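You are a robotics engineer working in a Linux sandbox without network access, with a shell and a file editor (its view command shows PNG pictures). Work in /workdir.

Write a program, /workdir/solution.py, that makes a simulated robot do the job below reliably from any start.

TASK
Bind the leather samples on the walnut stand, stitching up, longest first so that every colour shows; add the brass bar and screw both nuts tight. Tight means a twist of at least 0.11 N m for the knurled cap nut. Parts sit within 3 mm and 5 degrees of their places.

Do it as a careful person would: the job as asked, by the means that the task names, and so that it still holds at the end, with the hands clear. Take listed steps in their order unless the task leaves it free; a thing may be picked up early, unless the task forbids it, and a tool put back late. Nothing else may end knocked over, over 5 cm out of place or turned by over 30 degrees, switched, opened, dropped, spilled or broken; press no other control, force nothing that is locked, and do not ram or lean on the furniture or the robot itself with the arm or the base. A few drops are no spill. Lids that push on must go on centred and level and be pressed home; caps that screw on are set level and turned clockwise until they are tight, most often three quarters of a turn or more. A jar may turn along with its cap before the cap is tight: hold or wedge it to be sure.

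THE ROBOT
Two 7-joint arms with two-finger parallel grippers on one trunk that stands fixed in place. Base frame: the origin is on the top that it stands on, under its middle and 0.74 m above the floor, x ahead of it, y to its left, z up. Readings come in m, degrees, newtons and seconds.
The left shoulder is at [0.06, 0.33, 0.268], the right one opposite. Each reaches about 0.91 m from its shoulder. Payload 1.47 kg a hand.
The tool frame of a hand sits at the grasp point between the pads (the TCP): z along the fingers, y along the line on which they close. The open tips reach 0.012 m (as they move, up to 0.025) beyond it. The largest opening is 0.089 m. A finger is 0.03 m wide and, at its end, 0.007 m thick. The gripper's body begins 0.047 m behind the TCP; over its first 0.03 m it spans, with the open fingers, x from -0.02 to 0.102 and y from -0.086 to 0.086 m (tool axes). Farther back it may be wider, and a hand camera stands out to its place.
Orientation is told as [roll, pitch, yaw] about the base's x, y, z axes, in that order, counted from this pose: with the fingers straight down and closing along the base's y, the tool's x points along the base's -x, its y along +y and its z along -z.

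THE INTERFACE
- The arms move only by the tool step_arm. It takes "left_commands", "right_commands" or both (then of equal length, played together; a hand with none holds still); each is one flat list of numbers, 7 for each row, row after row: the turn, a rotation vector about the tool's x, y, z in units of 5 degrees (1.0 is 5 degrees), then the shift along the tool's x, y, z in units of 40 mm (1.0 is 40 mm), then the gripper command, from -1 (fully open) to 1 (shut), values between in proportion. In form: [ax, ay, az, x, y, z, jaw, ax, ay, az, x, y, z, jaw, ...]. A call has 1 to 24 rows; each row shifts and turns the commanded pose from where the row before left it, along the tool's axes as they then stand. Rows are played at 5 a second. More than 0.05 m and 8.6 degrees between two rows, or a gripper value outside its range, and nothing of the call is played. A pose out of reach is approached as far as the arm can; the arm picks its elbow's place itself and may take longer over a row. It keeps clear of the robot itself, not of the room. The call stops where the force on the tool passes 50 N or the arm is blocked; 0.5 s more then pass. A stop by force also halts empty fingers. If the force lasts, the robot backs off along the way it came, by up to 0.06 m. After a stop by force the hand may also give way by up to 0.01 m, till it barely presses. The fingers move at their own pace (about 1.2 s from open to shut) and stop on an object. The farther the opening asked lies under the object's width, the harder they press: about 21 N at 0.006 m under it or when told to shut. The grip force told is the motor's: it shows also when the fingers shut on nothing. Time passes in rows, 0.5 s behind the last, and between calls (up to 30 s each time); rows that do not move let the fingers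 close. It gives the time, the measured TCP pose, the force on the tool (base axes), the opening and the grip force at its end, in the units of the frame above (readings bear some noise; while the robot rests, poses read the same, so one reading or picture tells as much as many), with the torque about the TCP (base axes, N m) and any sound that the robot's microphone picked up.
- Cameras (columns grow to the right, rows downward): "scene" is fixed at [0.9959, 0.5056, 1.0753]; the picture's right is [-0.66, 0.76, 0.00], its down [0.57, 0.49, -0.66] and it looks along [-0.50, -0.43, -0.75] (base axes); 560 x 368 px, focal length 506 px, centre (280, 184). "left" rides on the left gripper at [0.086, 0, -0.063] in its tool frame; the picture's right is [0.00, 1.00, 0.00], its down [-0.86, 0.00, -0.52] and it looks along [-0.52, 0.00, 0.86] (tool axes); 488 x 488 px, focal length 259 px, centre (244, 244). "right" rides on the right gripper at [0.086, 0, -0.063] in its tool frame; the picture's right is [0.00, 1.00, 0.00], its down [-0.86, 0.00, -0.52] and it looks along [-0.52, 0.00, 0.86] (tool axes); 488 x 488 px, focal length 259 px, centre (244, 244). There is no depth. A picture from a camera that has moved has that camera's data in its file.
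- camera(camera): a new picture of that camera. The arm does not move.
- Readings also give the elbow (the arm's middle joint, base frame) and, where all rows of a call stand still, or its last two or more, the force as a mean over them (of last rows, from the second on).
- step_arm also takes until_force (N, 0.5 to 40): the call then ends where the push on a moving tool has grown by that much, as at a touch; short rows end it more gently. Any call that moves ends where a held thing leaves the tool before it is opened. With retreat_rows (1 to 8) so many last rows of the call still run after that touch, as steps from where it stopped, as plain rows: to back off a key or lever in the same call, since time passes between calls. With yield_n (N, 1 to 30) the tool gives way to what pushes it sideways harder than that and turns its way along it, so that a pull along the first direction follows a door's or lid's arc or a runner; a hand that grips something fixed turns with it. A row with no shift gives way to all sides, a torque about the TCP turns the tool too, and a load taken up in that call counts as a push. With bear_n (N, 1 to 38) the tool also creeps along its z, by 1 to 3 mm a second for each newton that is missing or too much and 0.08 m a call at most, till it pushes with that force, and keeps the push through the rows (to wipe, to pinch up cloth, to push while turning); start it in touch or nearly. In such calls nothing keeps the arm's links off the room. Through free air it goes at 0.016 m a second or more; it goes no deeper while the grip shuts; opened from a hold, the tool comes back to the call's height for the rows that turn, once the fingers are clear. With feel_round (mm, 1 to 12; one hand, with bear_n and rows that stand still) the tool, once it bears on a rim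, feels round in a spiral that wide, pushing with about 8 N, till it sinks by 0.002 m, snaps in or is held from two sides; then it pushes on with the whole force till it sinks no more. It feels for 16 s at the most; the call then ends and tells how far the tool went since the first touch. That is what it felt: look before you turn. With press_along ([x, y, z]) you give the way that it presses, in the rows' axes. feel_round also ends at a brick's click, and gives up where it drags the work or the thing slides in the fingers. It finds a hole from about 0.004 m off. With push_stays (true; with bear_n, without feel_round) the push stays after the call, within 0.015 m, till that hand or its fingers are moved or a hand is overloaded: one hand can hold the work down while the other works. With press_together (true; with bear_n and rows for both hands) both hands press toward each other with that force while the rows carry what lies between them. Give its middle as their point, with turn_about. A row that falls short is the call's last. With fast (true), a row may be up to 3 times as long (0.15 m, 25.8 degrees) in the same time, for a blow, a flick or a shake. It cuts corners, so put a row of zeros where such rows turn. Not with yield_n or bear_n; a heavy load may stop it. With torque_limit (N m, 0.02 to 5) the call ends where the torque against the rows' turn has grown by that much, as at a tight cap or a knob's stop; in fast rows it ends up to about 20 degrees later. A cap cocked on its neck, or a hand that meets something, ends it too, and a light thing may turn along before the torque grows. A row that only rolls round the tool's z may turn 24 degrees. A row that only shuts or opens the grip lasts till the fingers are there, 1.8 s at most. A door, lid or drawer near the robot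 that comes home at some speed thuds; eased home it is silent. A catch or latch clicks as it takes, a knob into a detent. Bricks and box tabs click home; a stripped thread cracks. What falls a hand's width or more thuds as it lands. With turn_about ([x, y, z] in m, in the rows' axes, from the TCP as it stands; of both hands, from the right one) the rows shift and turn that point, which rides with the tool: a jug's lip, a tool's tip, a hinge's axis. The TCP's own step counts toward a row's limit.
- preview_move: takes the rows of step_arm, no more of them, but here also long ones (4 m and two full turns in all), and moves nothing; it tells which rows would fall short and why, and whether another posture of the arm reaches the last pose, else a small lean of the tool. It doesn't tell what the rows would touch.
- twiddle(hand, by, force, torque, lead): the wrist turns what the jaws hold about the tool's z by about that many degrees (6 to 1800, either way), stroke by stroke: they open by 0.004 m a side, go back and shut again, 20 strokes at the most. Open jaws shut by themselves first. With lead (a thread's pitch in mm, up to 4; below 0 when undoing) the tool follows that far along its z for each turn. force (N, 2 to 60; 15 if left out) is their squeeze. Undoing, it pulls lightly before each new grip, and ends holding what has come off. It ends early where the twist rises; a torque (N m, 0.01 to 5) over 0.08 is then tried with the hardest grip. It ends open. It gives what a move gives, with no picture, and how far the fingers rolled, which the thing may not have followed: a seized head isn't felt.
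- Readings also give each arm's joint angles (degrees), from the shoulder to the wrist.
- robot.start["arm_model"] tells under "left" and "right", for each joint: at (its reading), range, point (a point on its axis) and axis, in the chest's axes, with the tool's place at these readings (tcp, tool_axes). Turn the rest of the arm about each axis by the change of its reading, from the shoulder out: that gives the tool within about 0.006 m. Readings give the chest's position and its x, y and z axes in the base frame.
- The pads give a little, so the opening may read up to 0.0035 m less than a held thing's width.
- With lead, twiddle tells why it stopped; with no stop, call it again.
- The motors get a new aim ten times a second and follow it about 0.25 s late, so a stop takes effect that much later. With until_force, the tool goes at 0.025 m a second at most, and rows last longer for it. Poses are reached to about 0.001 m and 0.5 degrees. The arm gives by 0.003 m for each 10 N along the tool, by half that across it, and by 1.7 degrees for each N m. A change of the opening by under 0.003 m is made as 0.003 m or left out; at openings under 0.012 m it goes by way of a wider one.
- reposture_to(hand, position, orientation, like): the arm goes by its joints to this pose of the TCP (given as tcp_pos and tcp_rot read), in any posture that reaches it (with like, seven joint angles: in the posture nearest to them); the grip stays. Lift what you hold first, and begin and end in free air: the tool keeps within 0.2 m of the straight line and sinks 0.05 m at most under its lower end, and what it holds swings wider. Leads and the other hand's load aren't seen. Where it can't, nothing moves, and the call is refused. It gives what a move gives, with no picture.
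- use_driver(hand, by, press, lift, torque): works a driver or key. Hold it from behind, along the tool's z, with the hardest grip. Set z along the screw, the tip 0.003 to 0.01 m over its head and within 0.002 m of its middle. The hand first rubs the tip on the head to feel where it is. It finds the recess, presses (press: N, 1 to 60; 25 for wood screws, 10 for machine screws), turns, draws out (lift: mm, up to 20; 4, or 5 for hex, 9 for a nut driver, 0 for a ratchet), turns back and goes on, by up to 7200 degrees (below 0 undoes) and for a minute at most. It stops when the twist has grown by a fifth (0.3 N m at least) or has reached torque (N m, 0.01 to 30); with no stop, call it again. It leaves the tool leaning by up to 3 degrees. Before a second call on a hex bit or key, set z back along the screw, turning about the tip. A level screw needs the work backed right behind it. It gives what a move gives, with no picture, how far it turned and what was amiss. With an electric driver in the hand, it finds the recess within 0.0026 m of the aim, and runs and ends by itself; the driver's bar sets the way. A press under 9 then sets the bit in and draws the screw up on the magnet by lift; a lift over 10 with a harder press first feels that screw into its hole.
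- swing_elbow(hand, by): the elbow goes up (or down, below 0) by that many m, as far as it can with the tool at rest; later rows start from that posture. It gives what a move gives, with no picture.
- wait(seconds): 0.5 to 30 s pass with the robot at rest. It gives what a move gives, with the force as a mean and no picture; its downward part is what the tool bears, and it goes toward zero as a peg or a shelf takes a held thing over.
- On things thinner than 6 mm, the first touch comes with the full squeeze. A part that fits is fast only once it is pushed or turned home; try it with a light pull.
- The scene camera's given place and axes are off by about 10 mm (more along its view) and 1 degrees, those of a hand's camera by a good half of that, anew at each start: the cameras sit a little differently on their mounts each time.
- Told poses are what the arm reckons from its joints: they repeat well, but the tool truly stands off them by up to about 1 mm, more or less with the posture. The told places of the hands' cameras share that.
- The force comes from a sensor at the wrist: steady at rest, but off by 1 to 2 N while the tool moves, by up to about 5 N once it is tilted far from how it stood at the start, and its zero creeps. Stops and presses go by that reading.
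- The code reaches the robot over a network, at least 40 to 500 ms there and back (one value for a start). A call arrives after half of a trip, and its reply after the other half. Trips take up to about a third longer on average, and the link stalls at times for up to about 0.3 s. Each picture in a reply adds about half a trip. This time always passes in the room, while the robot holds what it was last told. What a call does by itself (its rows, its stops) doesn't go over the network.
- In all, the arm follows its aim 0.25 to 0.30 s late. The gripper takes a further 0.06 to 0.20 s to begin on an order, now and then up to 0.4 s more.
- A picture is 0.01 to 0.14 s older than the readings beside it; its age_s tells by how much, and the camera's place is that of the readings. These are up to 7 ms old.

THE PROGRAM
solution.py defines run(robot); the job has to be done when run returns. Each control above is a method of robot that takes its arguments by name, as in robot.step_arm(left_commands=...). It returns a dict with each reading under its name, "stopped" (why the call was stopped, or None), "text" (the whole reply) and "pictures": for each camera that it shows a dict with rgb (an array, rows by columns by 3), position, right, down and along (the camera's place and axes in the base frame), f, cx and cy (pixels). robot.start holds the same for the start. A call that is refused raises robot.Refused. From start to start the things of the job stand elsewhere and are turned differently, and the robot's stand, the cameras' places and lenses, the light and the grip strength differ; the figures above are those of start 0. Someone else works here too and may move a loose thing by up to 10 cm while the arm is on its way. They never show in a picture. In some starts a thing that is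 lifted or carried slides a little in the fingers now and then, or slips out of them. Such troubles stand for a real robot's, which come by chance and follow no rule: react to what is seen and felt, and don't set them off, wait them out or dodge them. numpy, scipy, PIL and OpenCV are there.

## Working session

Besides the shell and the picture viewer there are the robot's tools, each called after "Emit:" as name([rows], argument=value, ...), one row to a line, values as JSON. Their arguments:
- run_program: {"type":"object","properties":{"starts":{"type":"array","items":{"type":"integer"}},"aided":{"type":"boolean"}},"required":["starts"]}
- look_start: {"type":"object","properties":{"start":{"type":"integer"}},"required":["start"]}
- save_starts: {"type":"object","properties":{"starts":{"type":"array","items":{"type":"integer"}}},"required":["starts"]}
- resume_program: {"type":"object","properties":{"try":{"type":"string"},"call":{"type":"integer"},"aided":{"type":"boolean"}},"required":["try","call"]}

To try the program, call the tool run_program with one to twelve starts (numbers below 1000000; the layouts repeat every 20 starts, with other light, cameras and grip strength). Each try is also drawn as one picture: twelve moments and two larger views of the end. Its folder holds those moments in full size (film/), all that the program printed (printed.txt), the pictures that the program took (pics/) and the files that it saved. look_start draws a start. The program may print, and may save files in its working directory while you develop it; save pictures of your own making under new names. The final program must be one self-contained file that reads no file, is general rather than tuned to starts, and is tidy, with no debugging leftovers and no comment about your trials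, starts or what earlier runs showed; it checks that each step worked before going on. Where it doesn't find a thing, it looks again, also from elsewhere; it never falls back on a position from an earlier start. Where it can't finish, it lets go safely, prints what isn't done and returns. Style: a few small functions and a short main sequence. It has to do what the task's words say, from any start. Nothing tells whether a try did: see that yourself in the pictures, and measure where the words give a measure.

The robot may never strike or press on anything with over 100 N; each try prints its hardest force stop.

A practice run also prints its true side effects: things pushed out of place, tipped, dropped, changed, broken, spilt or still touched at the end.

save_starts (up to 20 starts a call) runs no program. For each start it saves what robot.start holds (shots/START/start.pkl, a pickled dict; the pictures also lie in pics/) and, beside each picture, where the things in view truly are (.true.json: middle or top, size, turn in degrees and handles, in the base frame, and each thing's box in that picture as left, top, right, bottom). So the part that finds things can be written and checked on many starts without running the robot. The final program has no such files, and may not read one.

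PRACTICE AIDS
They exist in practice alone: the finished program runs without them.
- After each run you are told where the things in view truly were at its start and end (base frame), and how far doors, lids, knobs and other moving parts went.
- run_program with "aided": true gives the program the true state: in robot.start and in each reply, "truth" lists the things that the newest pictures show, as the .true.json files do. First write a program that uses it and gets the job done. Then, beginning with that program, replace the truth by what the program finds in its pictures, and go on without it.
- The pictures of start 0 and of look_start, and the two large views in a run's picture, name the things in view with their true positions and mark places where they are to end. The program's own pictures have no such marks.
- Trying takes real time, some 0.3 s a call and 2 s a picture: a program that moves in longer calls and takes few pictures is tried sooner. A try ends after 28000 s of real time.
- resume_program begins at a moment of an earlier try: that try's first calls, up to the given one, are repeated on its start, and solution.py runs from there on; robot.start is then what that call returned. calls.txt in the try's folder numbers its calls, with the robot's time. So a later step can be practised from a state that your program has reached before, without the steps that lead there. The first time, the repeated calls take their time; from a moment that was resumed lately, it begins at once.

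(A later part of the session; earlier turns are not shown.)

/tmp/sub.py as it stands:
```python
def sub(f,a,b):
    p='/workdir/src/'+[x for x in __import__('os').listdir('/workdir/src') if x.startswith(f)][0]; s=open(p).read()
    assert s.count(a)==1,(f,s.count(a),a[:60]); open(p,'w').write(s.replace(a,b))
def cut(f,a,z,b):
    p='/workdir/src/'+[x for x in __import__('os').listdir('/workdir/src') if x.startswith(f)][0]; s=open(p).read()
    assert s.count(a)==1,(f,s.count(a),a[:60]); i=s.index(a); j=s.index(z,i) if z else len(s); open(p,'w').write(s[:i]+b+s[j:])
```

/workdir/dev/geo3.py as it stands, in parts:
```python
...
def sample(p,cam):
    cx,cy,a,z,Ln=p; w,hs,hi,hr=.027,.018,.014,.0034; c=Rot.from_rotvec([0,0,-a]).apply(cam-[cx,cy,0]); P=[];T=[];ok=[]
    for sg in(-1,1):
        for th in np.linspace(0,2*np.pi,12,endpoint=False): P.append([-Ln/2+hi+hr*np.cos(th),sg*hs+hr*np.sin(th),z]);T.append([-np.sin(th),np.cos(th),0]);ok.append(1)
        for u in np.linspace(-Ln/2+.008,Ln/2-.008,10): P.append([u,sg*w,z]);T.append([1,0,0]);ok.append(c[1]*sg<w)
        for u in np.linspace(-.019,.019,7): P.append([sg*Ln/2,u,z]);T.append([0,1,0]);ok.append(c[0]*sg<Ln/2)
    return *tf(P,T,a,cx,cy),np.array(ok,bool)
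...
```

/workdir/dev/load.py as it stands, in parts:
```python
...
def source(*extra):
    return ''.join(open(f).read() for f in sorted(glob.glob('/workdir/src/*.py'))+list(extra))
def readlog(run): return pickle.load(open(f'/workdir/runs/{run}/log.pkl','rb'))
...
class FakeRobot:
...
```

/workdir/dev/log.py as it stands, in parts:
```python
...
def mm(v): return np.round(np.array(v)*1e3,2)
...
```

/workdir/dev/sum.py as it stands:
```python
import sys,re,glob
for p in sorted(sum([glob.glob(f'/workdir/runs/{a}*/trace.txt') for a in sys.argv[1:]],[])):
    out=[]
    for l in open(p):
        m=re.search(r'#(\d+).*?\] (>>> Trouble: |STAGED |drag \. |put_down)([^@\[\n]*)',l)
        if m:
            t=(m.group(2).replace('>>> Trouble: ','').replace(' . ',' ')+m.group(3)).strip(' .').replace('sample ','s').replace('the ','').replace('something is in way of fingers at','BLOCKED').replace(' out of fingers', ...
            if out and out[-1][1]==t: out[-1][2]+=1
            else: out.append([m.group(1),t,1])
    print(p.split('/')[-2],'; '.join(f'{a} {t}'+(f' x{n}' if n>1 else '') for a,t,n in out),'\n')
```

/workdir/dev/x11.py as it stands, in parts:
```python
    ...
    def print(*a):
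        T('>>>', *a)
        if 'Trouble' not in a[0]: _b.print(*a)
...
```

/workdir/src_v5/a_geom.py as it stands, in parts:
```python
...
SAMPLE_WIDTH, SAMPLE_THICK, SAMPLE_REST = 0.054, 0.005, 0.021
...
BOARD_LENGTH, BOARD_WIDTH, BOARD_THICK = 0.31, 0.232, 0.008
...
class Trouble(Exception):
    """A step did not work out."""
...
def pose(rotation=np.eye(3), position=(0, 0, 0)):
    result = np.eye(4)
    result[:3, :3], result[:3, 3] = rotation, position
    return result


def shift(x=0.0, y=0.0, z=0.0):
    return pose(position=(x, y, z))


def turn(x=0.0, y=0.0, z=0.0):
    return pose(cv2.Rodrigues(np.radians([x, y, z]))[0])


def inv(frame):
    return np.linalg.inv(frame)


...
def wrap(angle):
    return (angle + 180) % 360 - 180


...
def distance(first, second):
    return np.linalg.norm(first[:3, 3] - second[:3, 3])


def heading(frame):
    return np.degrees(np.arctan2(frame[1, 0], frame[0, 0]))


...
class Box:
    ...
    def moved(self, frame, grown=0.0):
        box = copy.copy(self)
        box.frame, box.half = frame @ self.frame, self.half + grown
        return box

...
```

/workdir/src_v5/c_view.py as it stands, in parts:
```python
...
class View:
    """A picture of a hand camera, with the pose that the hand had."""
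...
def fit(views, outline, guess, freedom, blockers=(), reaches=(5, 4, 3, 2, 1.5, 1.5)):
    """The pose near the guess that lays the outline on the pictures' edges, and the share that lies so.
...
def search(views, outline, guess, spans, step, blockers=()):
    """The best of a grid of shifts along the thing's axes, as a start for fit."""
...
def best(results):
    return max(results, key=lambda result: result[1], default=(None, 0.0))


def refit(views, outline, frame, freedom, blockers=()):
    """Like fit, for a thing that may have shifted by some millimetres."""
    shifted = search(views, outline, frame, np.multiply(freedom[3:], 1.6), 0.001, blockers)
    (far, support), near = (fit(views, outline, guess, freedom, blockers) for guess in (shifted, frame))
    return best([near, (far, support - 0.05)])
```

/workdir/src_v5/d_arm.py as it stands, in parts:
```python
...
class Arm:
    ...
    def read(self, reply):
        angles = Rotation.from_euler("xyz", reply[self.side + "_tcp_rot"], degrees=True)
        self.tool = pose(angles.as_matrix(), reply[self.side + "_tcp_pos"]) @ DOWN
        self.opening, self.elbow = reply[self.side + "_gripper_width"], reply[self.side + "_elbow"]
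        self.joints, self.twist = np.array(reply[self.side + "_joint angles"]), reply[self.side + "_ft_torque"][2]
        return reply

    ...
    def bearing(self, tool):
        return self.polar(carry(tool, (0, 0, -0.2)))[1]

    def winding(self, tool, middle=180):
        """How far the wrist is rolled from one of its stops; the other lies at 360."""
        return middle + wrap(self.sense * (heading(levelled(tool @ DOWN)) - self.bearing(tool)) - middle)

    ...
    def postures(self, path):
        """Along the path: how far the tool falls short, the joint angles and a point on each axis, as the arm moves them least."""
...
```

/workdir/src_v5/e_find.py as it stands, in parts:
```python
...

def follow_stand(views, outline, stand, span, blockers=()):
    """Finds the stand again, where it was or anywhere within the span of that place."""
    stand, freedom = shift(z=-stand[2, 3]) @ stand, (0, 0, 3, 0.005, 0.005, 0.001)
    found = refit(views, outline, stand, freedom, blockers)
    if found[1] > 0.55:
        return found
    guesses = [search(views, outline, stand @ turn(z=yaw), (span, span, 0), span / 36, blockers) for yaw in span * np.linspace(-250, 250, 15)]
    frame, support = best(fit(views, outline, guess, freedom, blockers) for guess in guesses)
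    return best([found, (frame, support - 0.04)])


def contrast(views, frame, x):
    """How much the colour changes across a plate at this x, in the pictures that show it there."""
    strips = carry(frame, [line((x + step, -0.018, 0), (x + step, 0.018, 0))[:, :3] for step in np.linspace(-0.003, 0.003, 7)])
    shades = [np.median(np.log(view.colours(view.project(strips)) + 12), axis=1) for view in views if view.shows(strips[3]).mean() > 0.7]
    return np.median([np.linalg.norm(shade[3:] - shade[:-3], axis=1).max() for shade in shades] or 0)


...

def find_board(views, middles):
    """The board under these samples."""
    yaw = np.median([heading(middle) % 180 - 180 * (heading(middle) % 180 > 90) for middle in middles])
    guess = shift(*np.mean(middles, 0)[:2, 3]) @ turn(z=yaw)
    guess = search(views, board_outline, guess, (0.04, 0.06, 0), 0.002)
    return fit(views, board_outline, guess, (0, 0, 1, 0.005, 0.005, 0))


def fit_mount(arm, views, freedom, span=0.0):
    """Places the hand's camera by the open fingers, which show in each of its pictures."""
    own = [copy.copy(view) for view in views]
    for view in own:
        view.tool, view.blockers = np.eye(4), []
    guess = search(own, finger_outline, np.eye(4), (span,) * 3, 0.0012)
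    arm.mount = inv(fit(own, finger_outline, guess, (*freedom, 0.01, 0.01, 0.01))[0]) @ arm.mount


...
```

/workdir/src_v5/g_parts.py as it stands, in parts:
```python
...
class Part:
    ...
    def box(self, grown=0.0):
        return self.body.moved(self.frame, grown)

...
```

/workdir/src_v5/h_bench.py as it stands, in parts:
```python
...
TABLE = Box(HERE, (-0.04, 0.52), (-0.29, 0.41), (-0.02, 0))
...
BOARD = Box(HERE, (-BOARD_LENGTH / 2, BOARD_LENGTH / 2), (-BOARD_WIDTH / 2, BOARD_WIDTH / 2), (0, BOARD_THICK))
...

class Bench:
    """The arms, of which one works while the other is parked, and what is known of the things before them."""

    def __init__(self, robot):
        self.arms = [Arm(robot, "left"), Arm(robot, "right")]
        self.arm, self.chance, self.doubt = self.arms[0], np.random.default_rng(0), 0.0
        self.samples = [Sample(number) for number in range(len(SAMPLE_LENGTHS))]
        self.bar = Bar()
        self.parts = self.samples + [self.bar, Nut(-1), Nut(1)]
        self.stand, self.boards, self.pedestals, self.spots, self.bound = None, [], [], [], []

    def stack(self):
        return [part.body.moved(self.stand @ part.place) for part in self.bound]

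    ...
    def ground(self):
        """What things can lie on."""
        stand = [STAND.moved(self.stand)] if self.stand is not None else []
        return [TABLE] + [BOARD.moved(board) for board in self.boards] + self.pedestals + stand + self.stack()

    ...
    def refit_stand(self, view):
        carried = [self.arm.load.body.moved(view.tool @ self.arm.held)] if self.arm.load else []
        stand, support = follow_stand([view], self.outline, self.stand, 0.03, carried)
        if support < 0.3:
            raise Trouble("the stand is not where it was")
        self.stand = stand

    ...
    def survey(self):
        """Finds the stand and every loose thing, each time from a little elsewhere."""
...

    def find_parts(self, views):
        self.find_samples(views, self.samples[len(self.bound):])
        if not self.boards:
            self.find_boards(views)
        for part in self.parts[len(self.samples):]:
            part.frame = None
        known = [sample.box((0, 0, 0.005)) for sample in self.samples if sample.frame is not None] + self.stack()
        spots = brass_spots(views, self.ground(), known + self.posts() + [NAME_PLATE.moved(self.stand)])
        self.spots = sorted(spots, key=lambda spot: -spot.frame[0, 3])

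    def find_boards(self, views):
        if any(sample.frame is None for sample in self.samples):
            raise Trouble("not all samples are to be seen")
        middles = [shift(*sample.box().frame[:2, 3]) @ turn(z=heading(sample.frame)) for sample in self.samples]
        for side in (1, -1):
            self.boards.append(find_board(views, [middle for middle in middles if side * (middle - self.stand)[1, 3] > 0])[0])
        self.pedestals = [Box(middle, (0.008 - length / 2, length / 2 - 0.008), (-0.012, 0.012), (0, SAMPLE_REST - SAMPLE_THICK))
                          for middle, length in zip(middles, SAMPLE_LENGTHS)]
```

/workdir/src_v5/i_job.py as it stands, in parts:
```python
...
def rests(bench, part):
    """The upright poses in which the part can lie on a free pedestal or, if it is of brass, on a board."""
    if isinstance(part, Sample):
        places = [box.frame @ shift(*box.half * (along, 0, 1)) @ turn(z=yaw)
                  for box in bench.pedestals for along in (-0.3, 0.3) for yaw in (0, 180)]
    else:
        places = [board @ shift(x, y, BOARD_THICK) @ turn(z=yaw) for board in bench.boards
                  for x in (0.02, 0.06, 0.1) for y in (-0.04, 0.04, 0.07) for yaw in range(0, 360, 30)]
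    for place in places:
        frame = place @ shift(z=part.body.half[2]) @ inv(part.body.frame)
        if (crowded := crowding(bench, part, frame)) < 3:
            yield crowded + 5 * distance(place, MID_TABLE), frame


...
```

```bash
cd /workdir; python dev/sum.py 039 | fold -w 240; cat dev/hist.py dev/drops.py; ls runs/039_start64; ls -la runs/*/log.pkl | awk '{print $5/1e6, $9}' | tail -40
```

```text
039_start60 138 STAGED s3; 140 s3 slipped; 319 STAGED s7; 321 s7 slipped; 418 STAGED s8; 420 s8 slipped; 469 drag s8 x2; 533 s8 is out of reach; 602 s8 is not to be seen; 659 s8 is not where it was x2; 810 drag s8; 810 s8 is out of reach; 8
88 s8 is not to be seen x4 

039_start61 137 STAGED s3; 139 s3 slipped x2; 339 STAGED s5; 341 s5 slipped; 430 STAGED s6; 432 s6 slipped; 595 STAGED s9; 597 s9 slipped; 645 drag s9 x2; 812 STAGED bar; 814 bar slipped; 911 drag bar; 911 bar is out of reach; 1033 drag bar
; 1033 bar is out of reach; 1188 put_down; 1225 first nut slipped; 1320 put_down x2; 1515 BLOCKED second nut 

039_start64 136 put_down; 186 STAGED s4; 188 s4 slipped; 275 STAGED s5; 277 s5 slipped; 325 drag s5 x6; 575 s5 does not come to lie well; 624 drag s5 x5; 847 s5 does not come to lie well; 908 s5 is not where it was; 957 drag s5 x2; 1056 fin
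gers did not close on s5; 1116 drag s5 x2; 1208 s5 is not where it was; 1257 drag s5; 1344 s5 is not to be seen; 1411 fingers did not close on s5; 1460 drag s5; 1533 right arm did not get through; 1619 s5 is not where it was 

039_start66 267 STAGED s6; 269 s6 slipped; 359 STAGED s7; 361 s7 slipped; 410 drag s7; 501 STAGED s8; 503 s8 slipped; 553 drag s8 x4; 771 put_down; 888 STAGED bar; 890 bar slipped; 973 put_down; 976 STAGED first nut; 978 first nut slipped; 
1037 put_down; 1235 post is not where it seemed; 1237 put_down 

039_start69 76 STAGED s1; 78 s1 slipped; 130 drag s1; 236 put_down; 346 STAGED s6; 348 s6 slipped; 396 drag s6 x2; 497 s6 is not to be seen x6; 917 drag s6; 980 s6 is not to be seen; 1060 s6 is not where it was; 1126 s6 is not to be seen 

039_start72 107 STAGED s2; 109 s2 slipped; 158 drag s2; 222 s2 is not to be seen; 305 s2 is not where it was; 376 s2 is not to be seen; 448 right elbow is too near wall x3; 652 s2 is not to be seen; 732 s2 is not where it was; 808 s2 is not
 to be seen 

039_start73 78 STAGED s1; 80 s1 slipped; 194 put_down; 243 STAGED s4; 245 s4 slipped; 330 drag s4; 450 STAGED s6; 452 s6 slipped; 539 STAGED s7; 541 s7 slipped; 589 drag s7 x4; 771 s7 is not to be seen x6; 1138 left elbow is too near wall x
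3 

039_start75 80 STAGED s1; 82 s1 slipped; 197 put_down; 307 STAGED s6; 309 s6 slipped; 367 put_down; 450 STAGED s8; 452 s8 slipped; 567 STAGED s10; 569 s10 slipped; 862 STAGED second nut; 864 second nut slipped; 926 drag second nut; 988 put_
down 

"""hist.py RUN word a b: true poses of a thing (when they change) interleaved with key trace lines"""
import sys,re; sys.path.insert(0,'/workdir')
from dev.load import *
run,word,a,b=sys.argv[1],sys.argv[2],int(sys.argv[3]),int(sys.argv[4]); pat=sys.argv[5] if len(sys.argv)>5 else 'locate|>>>|choose.*\\] \\[|stopped|pick_up|put_down'
L=[x for x in readlog(run) if x[0]!='note']; ev=[]; last=None
for i,(n,kw,r) in enumerate(L):
    if a<=i<=b and n=='camera':
        now=[(np.round(np.array(t['centre'])*1e3).astype(int).tolist(),t['yaw'],t['tilt']) for t in r.get('truth') or [] if word in t['name']]
        if now and now!=last: ev.append((i,0,f'TRUE {now}')); last=now
for k,l in enumerate(open(f'/workdir/runs/{run}/trace.txt')):
    m=re.search(r'#(\d+) cpu *\d+\] *(.*)',l)
    if m and a<=int(m.group(1))<=b and re.search(pat,l):
        t=re.sub(r'stopped in row \d+ \(\w+ hand\): |the force on the tool changed by[a-z ]*|\.\d(?=[ \]])| twist.*|-> None ','',m.group(2)); ev.append((int(m.group(1)),k+1,t[:150]))
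for i,_,t in sorted(ev): print(i,t)
import sys,re,glob,os; sys.path.insert(0,'/workdir')
from dev.load import *
COL=['black','red','blue','brown','green','orange','grey','yellow','pink','cream']
for p in sorted(sum([glob.glob(f'/workdir/runs/{a}*/trace.txt') for a in sys.argv[1:]],[])):
    run=p.split('/')[-2]; L=None
    for l in open(p):
        m=re.search(r'#(\d+).*>>> Trouble: (sample (\d+)|the bar|the \w+ nut) (slipped|has shifted|does not show|does not go|fell)',l)
        if not m or not os.path.exists(p[:-9]+'log.pkl'): continue
        L=L or [x for x in readlog(run) if x[0]!='note']; i=int(m.group(1)); word=COL[int(m.group(3))-1] if m.group(3) else 'bar' if 'bar' in m.group(2) else 'nut'
        side=[s for s in ('left','right') if s+'_commands' in L[i][1]]
        seen=[t for n,kw,r in L[i:i+45] for t in (r.get('truth') or []) if word in t['name'] and n=='camera']
        t=seen[-1] if seen else None
        print(run,i,m.group(2),m.group(4),'hand',side and np.round(L[i][2][side[0]+'_tcp_pos'],3),'->',t and (t['centre'],'yaw',t['yaw'],'tilt',t['tilt'],t['foot_top_z']))
calls.txt
film
film.png
log.pkl
pics
printed.txt
solution.py
trace.txt
8.41403 runs/013_start2/log.pkl
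8.01244 runs/014_start2/log.pkl
16.7829 runs/015_start14/log.pkl
16.6842 runs/015_start9/log.pkl
13.7486 runs/016_start0/log.pkl
13.7968 runs/016_start14/log.pkl
13.038 runs/016_start8/log.pkl
15.2035 runs/016_start9/log.pkl
17.4096 runs/017_start20/log.pkl
15.2195 runs/017_start28/log.pkl
15.277 runs/017_start34/log.pkl
16.7162 runs/017_start39/log.pkl
4.55304 runs/020_start13/log.pkl
35.3043 runs/021_start0/log.pkl
3.10501 runs/022_start14/log.pkl
0.278523 runs/023_start14/log.pkl
0.59759 runs/024_start14/log.pkl
9.88884 runs/025_start11/log.pkl
7.44811 runs/027_start9/log.pkl
7.43927 runs/028_start9/log.pkl
40.4199 runs/029_start41/log.pkl
2.57529 runs/030_start14/log.pkl
0.154672 runs/031_start41/log.pkl
0.099178 runs/032_start41/log.pkl
13.9041 runs/034_start3/log.pkl
13.8992 runs/034_start58/log.pkl
37.1011 runs/036_start47/log.pkl
1.88735 runs/037_start47/log.pkl
113.205 runs/038_start60/log.pkl
104.758 runs/038_start68/log.pkl
97.5386 runs/038_start69/log.pkl
91.1588 runs/038_start72/log.pkl
131.835 runs/039_start60/log.pkl
154.539 runs/039_start61/log.pkl
190.527 runs/039_start64/log.pkl
120.596 runs/039_start66/log.pkl
137.625 runs/039_start69/log.pkl
100.558 runs/039_start72/log.pkl
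134.127 runs/039_start73/log.pkl
93.4917 runs/039_start75/log.pkl
```

```bash
cd /workdir; ls runs/039_start64/film; python dev/drops.py 039 038 | cut -c1-200
```

```text
00_0s.png
01_48s.png
02_97s.png
03_254s.png
04_395s.png
05_617s.png
06_852s.png
07_1057s.png
08_1302s.png
09_1774s.png
10_2184s.png
11_2672s.png
038_start60 211 sample 5 slipped hand [0.3   0.058 0.128] -> ([0.294, -0.003, 0.014], 'yaw', 93.0, 'tilt', 26, [0.0, 0.028])
038_start60 543 the bar slipped hand [0.185 0.052 0.14 ] -> ([0.182, 0.091, 0.004], 'yaw', 87.0, 'tilt', 180, [0.0, 0.008])
038_start72 309 sample 9 slipped hand [0.297 0.044 0.126] -> ([0.263, 0.09, 0.029], 'yaw', 1.0, 'tilt', 59, [0.0, 0.057])
039_start60 140 sample 3 slipped hand [0.309 0.059 0.121] -> ([0.309, 0.058, 0.032], 'yaw', 93.0, 'tilt', 0, [0.029, 0.034])
039_start60 321 sample 7 slipped hand [0.306 0.076 0.129] -> ([0.305, 0.075, 0.051], 'yaw', 94.0, 'tilt', 0, [0.049, 0.054])
039_start60 420 sample 8 slipped hand [0.319 0.015 0.115] -> ([0.301, -0.034, 0.011], 'yaw', -94.0, 'tilt', 162, [0.0, 0.022])
039_start61 139 sample 3 slipped hand [0.326 0.062 0.12 ] -> ([0.327, 0.063, 0.032], 'yaw', 89.0, 'tilt', 0, [0.029, 0.034])
039_start61 200 sample 3 slipped hand [0.326 0.062 0.072] -> ([0.326, 0.056, 0.032], 'yaw', 90.0, 'tilt', 0, [0.029, 0.034])
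039_start61 341 sample 5 slipped hand [0.316 0.062 0.121] -> ([0.315, 0.063, 0.042], 'yaw', 91.0, 'tilt', 0, [0.039, 0.044])
039_start61 432 sample 6 slipped hand [ 0.36  -0.048  0.093] -> ([0.359, -0.045, 0.022], 'yaw', 92.0, 'tilt', 14, [0.008, 0.036])
039_start61 597 sample 9 slipped hand [0.308 0.045 0.128] -> ([0.348, -0.002, 0.013], 'yaw', 92.0, 'tilt', 24, [0.0, 0.026])
039_start61 814 the bar slipped hand [0.276 0.062 0.121] -> ([0.281, 0.062, 0.072], 'yaw', -90.0, 'tilt', 0, [0.068, 0.076])
039_start61 1225 the first nut slipped hand [0.32  0.134 0.119] -> ([0.28, 0.182, 0.017], 'yaw', -116.0, 'tilt', 88, [0.008, 0.026])
039_start64 188 sample 4 slipped hand [0.242 0.047 0.121] -> ([0.243, 0.042, 0.037], 'yaw', 90.0, 'tilt', 0, [0.034, 0.039])
039_start64 277 sample 5 slipped hand [ 0.223 -0.056  0.098] -> ([0.222, -0.037, 0.008], 'yaw', 91.0, 'tilt', 13, [0.0, 0.017])
039_start66 269 sample 6 slipped hand [ 0.33  -0.075  0.086] -> ([0.329, -0.076, 0.021], 'yaw', 91.0, 'tilt', 3, [0.016, 0.026])
039_start66 361 sample 7 slipped hand [0.223 0.066 0.121] -> ([0.235, 0.132, 0.02], 'yaw', 70.0, 'tilt', 3, [0.016, 0.025])
039_start66 503 sample 8 slipped hand [0.217 0.065 0.121] -> ([0.24, 0.125, 0.018], 'yaw', 90.0, 'tilt', 15, [0.008, 0.027])
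039_start66 890 the bar slipped hand [0.186 0.067 0.121] -> ([0.197, 0.067, 0.072], 'yaw', -89.0, 'tilt', 0, [0.068, 0.076])
039_start66 978 the first nut slipped hand [0.398 0.173 0.071] -> ([0.25, 0.305, 0.015], 'yaw', 179.0, 'tilt', 0, [0.008, 0.022])
039_start69 78 sample 1 slipped hand [0.326 0.074 0.128] -> ([0.333, 0.104, 0.016], 'yaw', 90.0, 'tilt', 29, [0.0, 0.031])
039_start69 348 sample 6 slipped hand [ 0.327 -0.034  0.102] -> ([0.336, -0.013, 0.02], 'yaw', 91.0, 'tilt', 6, [0.015, 0.025])
039_start72 109 sample 2 slipped hand [ 0.297 -0.017  0.128] -> ([0.294, -0.014, 0.015], 'yaw', 91.0, 'tilt', 28, [0.0, 0.03])
039_start73 80 sample 1 slipped hand [0.34  0.061 0.121] -> ([0.347, 0.061, 0.022], 'yaw', 86.0, 'tilt', 0, [0.019, 0.024])
039_start73 245 sample 4 slipped hand [0.277 0.115 0.13 ] -> ([0.267, 0.124, 0.021], 'yaw', 87.0, 'tilt', 4, [0.016, 0.025])
039_start73 452 sample 6 slipped hand [0.319 0.062 0.122] -> ([0.32, 0.062, 0.047], 'yaw', 88.0, 'tilt', 0, [0.044, 0.049])
039_start73 541 sample 7 slipped hand [0.35  0.109 0.096] -> ([0.353, 0.107, 0.022], 'yaw', 87.0, 'tilt', 48, [0.0, 0.043])
039_start75 82 sample 1 slipped hand [0.282 0.054 0.121] -> ([0.289, 0.055, 0.022], 'yaw', 91.0, 'tilt', 0, [0.019, 0.024])
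039_start75 309 sample 6 slipped hand [0.263 0.054 0.121] -> ([0.262, 0.055, 0.047], 'yaw', 92.0, 'tilt', 0, [0.044, 0.049])
039_start75 452 sample 8 slipped hand [0.252 0.052 0.122] -> ([0.249, 0.059, 0.056], 'yaw', 97.0, 'tilt', 0, [0.054, 0.059])
039_start75 569 sample 10 slipped hand [0.241 0.052 0.122] -> ([0.241, 0.053, 0.066], 'yaw', 91.0, 'tilt', 0, [0.064, 0.069])
039_start75 864 the second nut slipped hand [0.348 0.198 0.09 ] -> ([0.198, 0.035, 0.084], 'yaw', -47.0, 'tilt', 0, [0.077, 0.091])
```

View /workdir/runs/039_start64/film.png

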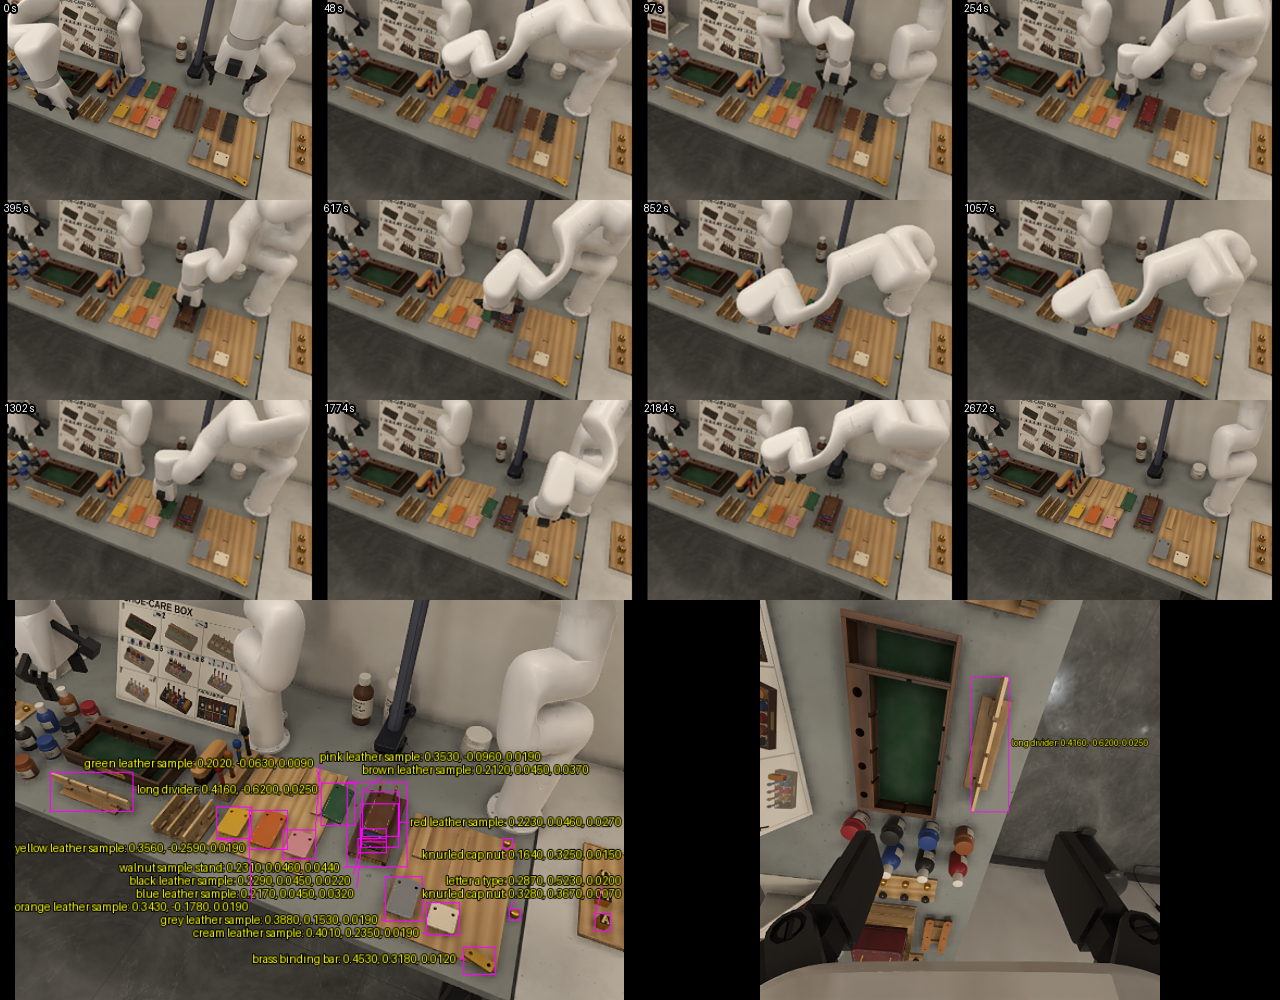

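```bash
cd /workdir; cat dev/trace.py dev/log.py | cut -c1-260; grep -n "#27[5-9] \|#28[0-9] \|#3[012][0-9] " runs/039_start64/trace.txt | cut -c1-170 | grep -v "move\|picture" | head -50; nproc; free -g
```

```text
# ================================================================ dev tracing
import time as _time, traceback as _tb, builtins as _b
_out = open('trace.txt', 'w')
_state = {'robot': None, 'bench': None}
def T(*a):
    r = _state['robot']
    t = next((x[2]['time'] for x in reversed(r.log) if x[0] != 'note' and 'time' in x[2]), 0) if r else 0
    n = sum(x[0] != 'note' for x in r.log) - 1 if r else 0
    _b.print(f"[{t:6.1f} #{n} cpu{_time.process_time():5.0f}]", *a, file=_out, flush=True)
def print(*a):
    T('>>>', *a); _b.print(*a)
def _desc(x):
    if isinstance(x, np.bool_): return str(x)
    if isinstance(x, np.ndarray) and x.shape == (4, 4): return show(x)
    if isinstance(x, Part): return x.name + (' @' + show(x.frame) if x.frame is not None else '')
    if isinstance(x, (float, np.floating)): return f'{x:.3f}'
    if isinstance(x, np.ndarray): return str(np.round(x, 3))
    if isinstance(x, tuple): return '(' + ', '.join(_desc(y) for y in x) + ')'
    if isinstance(x, list) and x and isinstance(x[0], tuple) and len(x[0]) == 2: return 'best ' + _desc(best(x))
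    if isinstance(x, list): return f'[{len(x)}]'
    if isinstance(x, Arm): return x.side
    if isinstance(x, (Bench, View)) or callable(x): return '.'
    if isinstance(x, Box): return 'box ' + show(x.frame) + str(mm(x.half))
    return str(x)[:60]
def _wrap(owner, name, before=True, after=True, args=True):
    f = owner[name] if isinstance(owner, dict) else getattr(owner, name)
    def g(*a, **k):
        if before: T(name, *([_desc(x) for x in a] if args else []))
        r = f(*a, **k)
        if after: T('  ' + name, '->', _desc(r), *[_desc(x) for x in a if isinstance(x, Part)])
        return r
    if isinstance(owner, dict): owner[name] = g
    else: setattr(owner, name, g)
G = globals()
for _n in ('bind', 'fasten', 'thread', 'start_nut', 'tighten', 'let_go', 'put_down', 'drag'): _wrap(G, _n, after=False)
for _n in ('locate', 'pick_up', 'hover', 'shows_in_place', 'stitching', 'refit', 'fit_nut', 'fit_bar', 'level_mount', 'find_stand', 'follow_stand', 'find_board', 'stroke', 'finds_on_post', 'touch_post'): _wrap(G, _n, before=False)
for _n in ('survey', 'look_round'): _wrap(Bench, _n)
_wrap(Bench, 'park', after=False)
_fr = Arm.feel_round
def _f2(s, m):
    a = s.tool; _fr(s, m); T('    feel_round', show(a), '->', show(s.tool), _state['robot'].log[-1][2]['stopped'])
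Arm.feel_round = _f2
_choose = Bench.choose
def _c(s, plans, opening):
    r = _choose(s, plans, opening); T('  choose', len(plans), '->', s.arm.side, *([f'{r[0]:.2f}'] + [show(x) for x in r[1]] if r else ['NONE'])); return r
Bench.choose = _c
_cf = Arm.can_follow
def _cf2(s, path):
    r = _cf(s, path)
    if not r: T('    preview', _state['robot'].log[-1][2]['text'].split('(')[-1][:110], show(path[-1]))
    return r
Arm.can_follow = _cf2
_move = Arm.move
def _m(s, *goals, **k):
    r = _move(s, *goals, **k)
    if not r: T('    stopped', s.side, str(s.stopped)[:70], show(s.tool), 'goal', show(goals[-1]), 'twist', s.twist)
    return r
Arm.move = _m
_use = Arm.use
def _u(s, skill, **k):
    r = _use(s, skill, **k)
    if skill != 'reposture_to' or r['stopped']: T('    use', skill, k if skill != 'reposture_to' else '', '->', r['stopped'], r.get('fingers rolled'), show(s.tool), mm(s.opening))
    return r
Arm.use = _u
_fp = Bench.find_parts
def _f(s, views):
    _fp(s, views)
    for p in s.samples: 
        if p not in s.bound: T('   ', _desc(p))
    for b in s.spots: T('    spot', _desc(b))
Bench.find_parts = _f
_look = Arm.look
def _l(s):
    v = _look(s); T('    picture', sum(x[0] == 'camera' for x in _state['robot'].log), s.side, show(v.tool)); _state['robot'].note('mount', s.mount); return v
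Arm.look = _l
_init = Bench.__init__
def _i(s, robot): _init(s, robot); _state['bench'] = s
Bench.__init__ = _i
_run = run
_persist = persist
def persist(bench, step, *a):
    if sum(x[0] != 'note' for x in _state['robot'].log) > G.get('LIMIT', 1500): raise Trouble('dev limit')
    return _persist(bench, step, *a)
_survey = Bench.survey
def _s(s):
    if sum(x[0] != 'note' for x in _state['robot'].log) > G.get('LIMIT', 1500): raise Trouble('dev limit')
    _survey(s)
Bench.survey = _s
def run(robot):
    _state['robot'] = r = Logger(robot)
    try: (G.get('experiment') or _run)(r)
    except Exception: T(_tb.format_exc()); _b.print(_tb.format_exc()[-600:])
    finally: T('end'); r.save()
import pickle, time
class Logger:
    def __init__(s,robot): s._r=robot; s.start=robot.start; s.Refused=robot.Refused; s.log=[('start',{},robot.start)]
    def __getattr__(s,name):
        def call(**kw):
            rep=getattr(s._r,name)(**kw); s.log.append((name,kw,rep)); 
            if 'truth' in rep and rep['truth']: s.truth=rep['truth']
            return rep
        return call
    def note(s,tag,*data): s.log.append(('note',{'tag':tag},data))
    def save(s): pickle.dump(s.log,open('log.pkl','wb'))
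def mm(v): return np.round(np.array(v)*1e3,2)
def show(T):
    R=T[:3,:3]; e=np.degrees([np.arctan2(R[2,1],R[2,2]),-np.arcsin(np.clip(R[2,0],-1,1)),np.arctan2(R[1,0],R[0,0])])
    return "[%.1f %.1f %.1f | %.1f %.1f %.1f]"%(*T[:3,3]*1e3,*e)
def true_things(rep):
    T={}
    for t in rep['truth']: T.setdefault(t['name'],[]).append(t)
    return T
176:[ 430.8 #275 cpu   49] STAGED sample 5 [222.8 -55.4 97.5 | 179.7 0.2 -177.6]
177:[ 433.2 #277 cpu   49] >>> Trouble: sample 5 slipped out of the fingers.
178:[ 433.2 #277 cpu   49] let_go .
179:[ 436.7 #280 cpu   49] park .
180:[ 449.5 #284 cpu   49] survey .
188:[ 487.5 #314 cpu   49]   refit -> ([166.7 43.2 0.7 | 0.0 -0.0 2.8], 0.836)
189:[ 487.5 #314 cpu   49]   follow_stand -> ([166.7 43.2 0.7 | 0.0 -0.0 2.8], 0.836)
190:[ 487.5 #314 cpu   49]   refit -> ([301.0 -159.7 21.4 | 0.0 -0.0 1.6], 0.928)
191:[ 487.5 #314 cpu   50]   refit -> ([358.8 153.1 21.5 | -0.0 -0.0 0.7], 0.916)
192:[ 487.5 #314 cpu   50]   refit -> ([323.2 -240.9 21.8 | -0.0 -0.0 1.6], 0.915)
193:[ 487.5 #314 cpu   50]   refit -> ([328.9 -77.0 21.3 | 0.0 -0.0 1.5], 0.897)
194:[ 487.5 #314 cpu   50]   refit -> ([387.9 235.1 21.5 | 0.0 -0.0 0.7], 0.912)
195:[ 487.5 #314 cpu   53]     sample 5 @[182.3 -36.8 11.4 | -12.5 0.2 1.5]
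196:[ 487.5 #314 cpu   53]     sample 6 @[301.0 -159.7 21.4 | 0.0 -0.0 1.6]
197:[ 487.5 #314 cpu   53]     sample 7 @[358.8 153.1 21.5 | -0.0 -0.0 0.7]
198:[ 487.5 #314 cpu   53]     sample 8 @[323.2 -240.9 21.8 | -0.0 -0.0 1.6]
199:[ 487.5 #314 cpu   53]     sample 9 @[328.9 -77.0 21.3 | 0.0 -0.0 1.5]
200:[ 487.5 #314 cpu   53]     sample 10 @[387.9 235.1 21.5 | 0.0 -0.0 0.7]
201:[ 487.5 #314 cpu   53]     spot box [452.2 317.9 14.0 | 0.0 -0.0 78.1][28.51 11.53  9.  ]
202:[ 487.5 #314 cpu   53]     spot box [327.8 367.9 6.0 | 0.0 -0.0 100.7][10.1   7.78  9.  ]
203:[ 487.5 #314 cpu   53]     spot box [163.6 325.3 14.0 | 0.0 -0.0 139.2][12.58  8.73  9.  ]
204:[ 487.5 #314 cpu   53]   survey -> None
205:[ 487.5 #314 cpu   53] bind . sample 5 @[182.3 -36.8 11.4 | -12.5 0.2 1.5]
206:[ 487.5 #315 cpu   53]   choose 2 -> left 0.00 [330.5 51.3 115.7 | 180.0 0.0 -177.2]
208:[ 497.5 #320 cpu   53]   refit -> ([166.7 43.6 43.9 | 0.0 -0.0 2.8], 0.450)
209:[ 497.5 #321 cpu   53]   choose 2 -> left 0.00 [330.5 51.3 135.7 | 180.0 0.0 -177.2]
211:[ 501.3 #325 cpu   53]   refit -> ([166.7 43.5 43.9 | 0.0 -0.0 2.8], 0.500)
212:[ 501.3 #325 cpu   53]   shows_in_place -> False sample 5 @[182.3 -36.8 11.4 | -12.5 0.2 1.5]
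213:[ 501.3 #325 cpu   53]   locate -> None sample 5 @[182.3 -36.8 11.4 | -12.5 0.2 1.5]
214:[ 501.3 #325 cpu   53]   choose 0 -> left NONE
215:[ 501.3 #325 cpu   54]   choose 0 -> left NONE
216:[ 501.3 #325 cpu   54] drag . sample 5 @[182.3 -36.8 11.4 | -12.5 0.2 1.5]
217:[ 501.3 #326 cpu   59]   choose 575 -> left 2.20 [211.3 -36.1 35.7 | 180.0 0.0 -178.5] [230.8 -40.7 35.7 | 180.0 0.0 -178.5]
2
               total        used        free      shared  buff/cache   available
Mem:               3           0           2           0           1           3
Swap:              0           0           0
```

```bash
cd /workdir; mkdir -p /tmp/sd; cat > dev/sset.py <<'E'
"""sset.py RUN...: saves the surveys and look_rounds of the runs (pictures, state, truth) to /tmp/sd"""
import sys,re; sys.path.insert(0,'/workdir')
from dev.load import *
exec(source('/workdir/dev/log.py'))
def P(txt):
    n=[float(x) for x in re.search(r'\[(-?[\d.]+) (-?[\d.]+) (-?[\d.]+) \| (-?[\d.]+) (-?[\d.]+) (-?[\d.]+)\]',txt).groups()]
    return pose(Rotation.from_euler('xyz',n[3:],degrees=True).as_matrix(),np.array(n[:3])/1e3)
for run in sys.argv[1:]:
    log=readlog(run); calls=[x for x in log if x[0]!='note']; pics=[]
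    for i,(n,kw,r) in enumerate(log):
        if n=='wait': last=r
        if n=='camera':
            side=kw['camera']; mount=next(x[2][0] for x in log[i+1:] if x[0]=='note' and x[1]['tag']=='mount')
            pics.append(dict(pic=r['pictures'][side],side=side,pos=last[side+'_tcp_pos'],opening=last[side+'_gripper_width'],truth=r.get('truth') or [],mount=mount))
    S=dict(boards=[],samples={}); names=[]; group=None; k=0
    for l in open(f'/workdir/runs/{run}/trace.txt'):
        m=re.search(r'#(\d+)',l)
        if not m: continue
        call=int(m.group(1))
        if 'level_mount ->' in l or 'follow_stand ->' in l and float(l.split(',')[-1].strip(' )\n'))>0.3: S['stand']=P(l)
        if 'find_board ->' in l and len(S['boards'])<2: S['boards'].append(P(l))
        m=re.search(r'\]     sample (\d+) @',l)
        if m and int(m.group(1)) not in S['samples']: S['samples'][int(m.group(1))]=P(l)
        m=re.search(r'\] (bind|fasten) \. ([^@\n]*)',l)
        if m and m.group(2).strip() not in names: names.append(m.group(2).strip())
        if re.search(r'\] (survey|look_round) \.',l): group=[]; kind='survey' if 'survey' in l else 'round'; what=l
        m=re.search(r'picture (\d+) ',l)
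        if m and group is not None: group.append(pics[int(m.group(1))-1])
        if re.search(r'(survey|look_round) ->',l) and group is not None:
            if names and len(names)<=10 and (kind=='survey' or '0.140' in what):
                pickle.dump(dict(S,bound=len(names)-1,pics=group,kind=kind,model=log[0][2]['arm_model'],start={k:v for k,v in log[0][2].items() if k not in('pictures','truth')}),open(f'/tmp/sd/{run}_{call:04d}_{kind}.pkl','wb')); k+=1
            group=None
    print(run,k)
E
for r in 038_start60 038_start72 039_start60 039_start61 039_start64 039_start66 039_start69 039_start72 039_start73 039_start75; do python dev/sset.py $r; done; du -sh /tmp/sd; python - <<'E'
import pickle,glob
d=pickle.load(open(sorted(glob.glob('/tmp/sd/*'))[0],'rb'))
for t in d['pics'][0]['truth']: print(t)
E
```

```text
038_start60 2
038_start72 9
039_start60 20
039_start61 8
039_start64 30
039_start66 8
039_start69 23
039_start72 16
039_start73 21
039_start75 4
601M	/tmp/sd
{'name': 'walnut sample stand', 'centre': [0.294, 0.058, 0.044], 'size': [0.09, 0.19, 0.087], 'yaw': 94.0, 'tilt': 0, 'foot_top_z': [0.0, 0.087]}
{'name': 'black leather sample', 'centre': [0.291, 0.057, 0.022], 'size': [0.054, 0.152, 0.005], 'yaw': 94.0, 'tilt': 0, 'foot_top_z': [0.019, 0.024]}
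{'name': 'red leather sample', 'centre': [0.284, 0.057, 0.027], 'size': [0.054, 0.141, 0.005], 'yaw': 94.0, 'tilt': 0, 'foot_top_z': [0.024, 0.029]}
{'name': 'blue leather sample', 'centre': [0.279, 0.057, 0.032], 'size': [0.054, 0.13, 0.005], 'yaw': 94.0, 'tilt': 0, 'foot_top_z': [0.029, 0.034]}
{'name': 'brown leather sample', 'centre': [0.273, 0.057, 0.037], 'size': [0.054, 0.119, 0.005], 'yaw': 94.0, 'tilt': 0, 'foot_top_z': [0.034, 0.039]}
{'name': 'green leather sample', 'centre': [0.294, -0.003, 0.014], 'size': [0.054, 0.108, 0.005], 'yaw': 93.0, 'tilt': 26, 'foot_top_z': [0.0, 0.028]}
{'name': 'orange leather sample', 'centre': [0.394, -0.159, 0.019], 'size': [0.054, 0.097, 0.005], 'yaw': 86.0, 'tilt': 0, 'foot_top_z': [0.016, 0.021]}
{'name': 'grey leather sample', 'centre': [0.401, 0.162, 0.019], 'size': [0.054, 0.086, 0.005], 'yaw': 91.0, 'tilt': 0, 'foot_top_z': [0.016, 0.021]}
{'name': 'yellow leather sample', 'centre': [0.397, -0.241, 0.019], 'size': [0.054, 0.075, 0.005], 'yaw': 86.0, 'tilt': 0, 'foot_top_z': [0.016, 0.021]}
{'name': 'pink leather sample', 'centre': [0.414, -0.078, 0.019], 'size': [0.054, 0.064, 0.005], 'yaw': 86.0, 'tilt': 0, 'foot_top_z': [0.016, 0.021]}
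{'name': 'cream leather sample', 'centre': [0.414, 0.244, 0.019], 'size': [0.054, 0.053, 0.005], 'yaw': 91.0, 'tilt': 0, 'foot_top_z': [0.016, 0.021]}
{'name': 'brass binding bar', 'centre': [0.095, 0.075, 0.004], 'size': [0.054, 0.022, 0.008], 'yaw': 69.0, 'tilt': 0, 'foot_top_z': [0.0, 0.008]}
{'name': 'knurled cap nut', 'centre': [0.445, 0.375, 0.009], 'size': [0.017, 0.017, 0.014], 'yaw': 2.0, 'tilt': 88, 'foot_top_z': [-0.003, 0.02]}
{'name': 'knurled cap nut', 'centre': [0.389, 0.367, 0.009], 'size': [0.017, 0.017, 0.014], 'yaw': 173.0, 'tilt': 88, 'foot_top_z': [-0.003, 0.02]}
{'name': 'sample board', 'centre': [0.32, -0.153, 0.008], 'size': [0.232, 0.31, 0.016], 'yaw': 86.0, 'tilt': 0, 'foot_top_z': [0.0, 0.016]}
{'name': 'sample board', 'centre': [0.322, 0.243, 0.008], 'size': [0.232, 0.31, 0.016], 'yaw': 91.0, 'tilt': 0, 'foot_top_z': [0.0, 0.016]}
```

```bash
cd /workdir; cat > /tmp/ed.py <<'E'
exec(open('/tmp/sub.py').read())
cut('e_','def find_board(views, middles):','def fit_mount','')
sub('h_','''class Bench:
''','''class Board:
    """A board, with a pedestal under the middle of each sample that lay on it."""

    def __init__(self, views, samples):
        yaw = np.median([(heading(sample.frame) + 90) % 180 - 90 for sample in samples])
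        middles = [shift(*sample.box().frame[:2, 3]) @ turn(z=heading(sample.frame)) for sample in samples]
        self.frame = shift(*np.mean(middles, 0)[:2, 3]) @ turn(z=yaw)
        self.follow(views)
        self.fixed = [Box(inv(self.frame) @ middle, (0.008 - sample.length / 2, sample.length / 2 - 0.008),
                          (-0.012, 0.012), (0, SAMPLE_REST - SAMPLE_THICK)) for middle, sample in zip(middles, samples)]

    def follow(self, views):
        guess = search(views, board_outline, self.frame, (0.04, 0.06, 0), 0.002)
        self.frame, _ = best(fit(views, board_outline, frame, (0, 0, 2, 0.005, 0.005, 0)) for frame in (guess, self.frame))

    def pedestals(self):
        return [box.moved(self.frame) for box in self.fixed]


class Bench:
''')
sub('h_','''self.stand, self.boards, self.pedestals, self.spots, self.bound = None, [], [], [], []''','''self.stand, self.boards, self.spots, self.bound = None, [], [], []''')
sub('h_','''[TABLE] + [BOARD.moved(board) for board in self.boards] + self.pedestals + stand + self.stack()''','''[TABLE] + [box for board in self.boards for box in [BOARD.moved(board.frame)] + board.pedestals()] + stand + self.stack()''')
cut('h_','''        middles = [shift(*sample.box().frame[:2, 3]) @ turn(z=heading(sample.frame)) for sample in self.samples]
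        for side''',None,'''        self.boards = [Board(views, [sample for sample in self.samples if side * (sample.frame - self.stand)[1, 3] > 0]) for side in (1, -1)]


''')
sub('h_','''    def find_parts(self, views):
''','''    def find_parts(self, views):
        for board in self.boards:
            board.follow(views)
''')
sub('i_','for box in bench.pedestals for along','for board in bench.boards for box in board.pedestals() for along')
sub('i_','places = [board @ shift(x, y, BOARD_THICK)','places = [board.frame @ shift(x, y, BOARD_THICK)')
E
python /tmp/ed.py
cat > dev/sload.py <<'E'
import sys,re,time; sys.path.insert(0,'/workdir')
from dev.load import *
exec(source('/workdir/dev/log.py'))
COL=['black','red','blue','brown','green','orange','grey','yellow','pink','cream']
def make_boards(b,frames,samples):
    b.boards=[]
    for f,side in zip(frames,(1,-1)):
        B=Board.__new__(Board); B.frame=f; B.fixed=[]
        for k,s in enumerate(b.samples):
            m=samples[k+1]@s.body.frame; m=shift(*m[:2,3])@turn(z=heading(m))
            if side*(m[1,3]-(frames[0][1,3]+frames[1][1,3])/2)>0: B.fixed.append(Box(inv(f)@m,(0.008-s.length/2,s.length/2-0.008),(-0.012,0.012),(0,SAMPLE_REST-SAMPLE_THICK)))
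        b.boards.append(B)
def sload(path):
    D=pickle.load(open(path,'rb')); b=Bench(FakeRobot(D['start'])); b.stand=D['stand']; b.bound=b.parts[:D['bound']]
    make_boards(b,D['boards'],D['samples'])
    for k,s in enumerate(b.samples):
        if s not in b.bound: s.frame=D['samples'][k+1]
    views=[]; truth={}
    for p in D['pics']:
        a=b.arms[p['side']=='right']; a.tool=shift(*p['pos']); a.opening=p['opening']; a.mount=p['mount']; v=View(p['pic'],a); v.rgb=p['pic']['rgb']; views.append(v)
        for t in p['truth']: truth[t['name']+('' if 'board' not in t['name'] else ' L' if t['centre'][1]>0.05 else ' R')]=t
    return b,views,truth,D
def true_boards(b,truth):
    for B,n in zip(b.boards,'LR'):
        t=truth.get('sample board '+n)
        if t: B.frame=shift(*t['centre'][:2])@turn(z=(t['yaw'])%180-90)
def home(b):
    for a in b.arms:
        a.joints=np.array([-a.sense*a.bearing(a.home),-15,0,120,0,75,a.winding(a.home)-180]); *_,(e,j,p)=a.postures([a.home]*5); a.joints=j; a.tool=a.aim=a.home
E
cat > /tmp/b1.py <<'E'
exec(open('/workdir/dev/sload.py').read())
last={}
for f in sorted(glob.glob('/tmp/sd/*survey.pkl')):
    b,views,truth,D=sload(f); run=f[8:19]; out=[]
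    for B,n in zip(b.boards,'LR'):
        first=B.frame; B.frame=last.get((run,n),B.frame); B.follow(views); last[run,n]=B.frame; t=truth['sample board '+n]
        e=B.frame[:2,3]-t['centre'][:2]; dy=wrap(2*(heading(B.frame)-t['yaw']+90))/2
        if np.hypot(*e)>0.003 or abs(dy)>1.2: out.append(f"{n} err {mm(e)} {dy:.1f} moved {mm(distance(first,B.frame))} {heading(B.frame)-heading(first):.1f}")
        elif distance(first,B.frame)>0.004: out.append(f'{n} ok {distance(first,B.frame)*1e3:.0f}/{heading(B.frame)-heading(first):.0f}')
    if out: print(f[8:24],*out)
E
time python /tmp/b1.py | cut -c1-150 | awk '{k=$1; sub(/_[0-9]+$/,"",k); $1=""; if (k $0 != p) print k, $0; p=k $0}'
```

```text
039_start60  R ok 25/3
039_start60  R ok 25/2
039_start60  R ok 25/3
039_start60  R ok 24/3
039_start60  R ok 25/3
039_start60  R ok 25/2
039_start64  R ok 4/0
039_start64  R ok 5/0
039_start64  R ok 10/1
039_start64  R ok 22/1
039_start69  R ok 11/-2
039_start69  R err [ 4.02 -10.53] 4.7 moved 38.12 -2.3
039_start69  R err [ 4.77 -10.02] 4.7 moved 37.93 -2.3
039_start69  R err [ 4.26 -10.38] 4.7 moved 38.07 -2.3
039_start69  R err [ 3.7 -11.85] 4.8 moved 38.31 -2.2
039_start69  R err [ 4.94 -10.71] 4.7 moved 37.71 -2.3
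039_start69  R err [ 4.01 -10.78] 4.7 moved 37.42 -2.3
039_start69  R err [ 3.46 -11.55] 4.6 moved 37.94 -2.4
039_start69  R err [ 2.4 -8.21] 4.6 moved 39.83 -4.4
039_start69  R err [ 4.15 -7.25] 3.9 moved 39.61 -5.1
039_start69  R ok 30/-8
039_start73  L ok 11/2
039_start73  L ok 12/2
039_start73  L ok 20/4
real	0m45.483s
user	0m46.858s
sys	0m0.657s
```

```bash
cd /workdir; cat > /tmp/ed.py <<'E'
exec(open('/tmp/sub.py').read())
cut('e_','def follow_stand(','def contrast','''def track(views, outline, frame, span, blockers=()):
    """Finds a thing that stands on the table again, where it was or anywhere within the span of that place."""
    frame, freedom = shift(z=-frame[2, 3]) @ frame, (0, 0, 3, 0.005, 0.005, 0.001)
    found = refit(views, outline, frame, freedom, blockers)
    if found[1] > 0.65:
        return found
    guesses = [search(views, outline, frame @ turn(z=yaw), (span, span, 0), span / 36, blockers) for yaw in span * np.linspace(-250, 250, 15)]
    frame, support = best(fit(views, outline, guess, freedom, blockers) for guess in guesses)
    return best([found, (frame, support - 0.04)])


''')
sub('h_','follow_stand([view]','track([view]')
sub('h_','follow_stand(views','track(views')
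cut('h_','        guess = search(views, board_outline','    def pedestals','''        frame, support = track(views, board_outline, self.frame, 0.06)
        if support < 0.3:
            raise Trouble("a board is not to be seen")
        self.frame = shift(z=-frame[2, 3]) @ frame

''')
E
python /tmp/ed.py; sed -i "s/'follow_stand', 'find_board'/'track'/" dev/trace.py
cat >> /tmp/b1.py <<'E'
E
sed -i 's/first=B.frame; /first=B.frame; SUP=[]; /' /tmp/b1.py
time python /tmp/b1.py | cut -c1-150 | awk '{k=$1; sub(/_[0-9]+$/,"",k); $1=""; if (k $0 != p) print k, $0; p=k $0}'; cat dev/surveys.py | head -30; ls /tmp/*.pkl dev/*.pkl 2>/dev/null
```

```text
039_start60  R ok 25/2
039_start64  R ok 4/0
039_start64  R ok 5/-0
039_start64  R ok 10/1
039_start64  R ok 11/1
039_start64  R ok 23/1
039_start69  R ok 11/-3
039_start69  R ok 26/-7
039_start69  R ok 31/-9
039_start73  L ok 11/2
039_start73  L ok 13/2
039_start73  L ok 20/4
"""collects the surveys of the logged runs: (run, views, truth, number of parts bound)"""
import re,glob,os
from dev.load import *
def surveys(G,runs):
    for run in runs:
        if not os.path.exists(f'/workdir/runs/{run}/log.pkl'): continue
        arms,V=replay(run,G); firsts=[]; want=False; names=[]
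        for l in open(f'/workdir/runs/{run}/trace.txt'):
            m=re.search(r'\] (bind|fasten) \. ([^@\n]*)',l)
            if m and m.group(2).strip() not in names: names.append(m.group(2).strip())
            if re.search(r'\] survey',l): want=True
            m=re.search(r'picture (\d+)',l)
            if m and want: firsts.append((int(m.group(1))-1,max(0,len(names)-1))); want=False
        for f,bound in firsts:
            six=V[f:f+6]
            if len(six)==6 and all(G['distance'](v.tool,t)<0.05 for (_,v,_),t in zip(six,G['SURVEY'])):
                truth={(t['name'],tuple(t['centre']) if 'nut' in t['name'] or 'board' in t['name'] else 0):t for _,_,T in six for t in (T or [])}
                yield run,f,[v for _,v,_ in six],list(truth.values()),bound
ALL=sorted(os.path.basename(p) for p in glob.glob('/workdir/runs/019*')+glob.glob('/workdir/runs/021*'))
/tmp/barh.pkl
/tmp/nd.pkl
/tmp/prev.pkl
/tmp/rows.pkl
dev/cal.pkl
real	0m49.023s
user	0m43.483s
sys	0m1.344s
```

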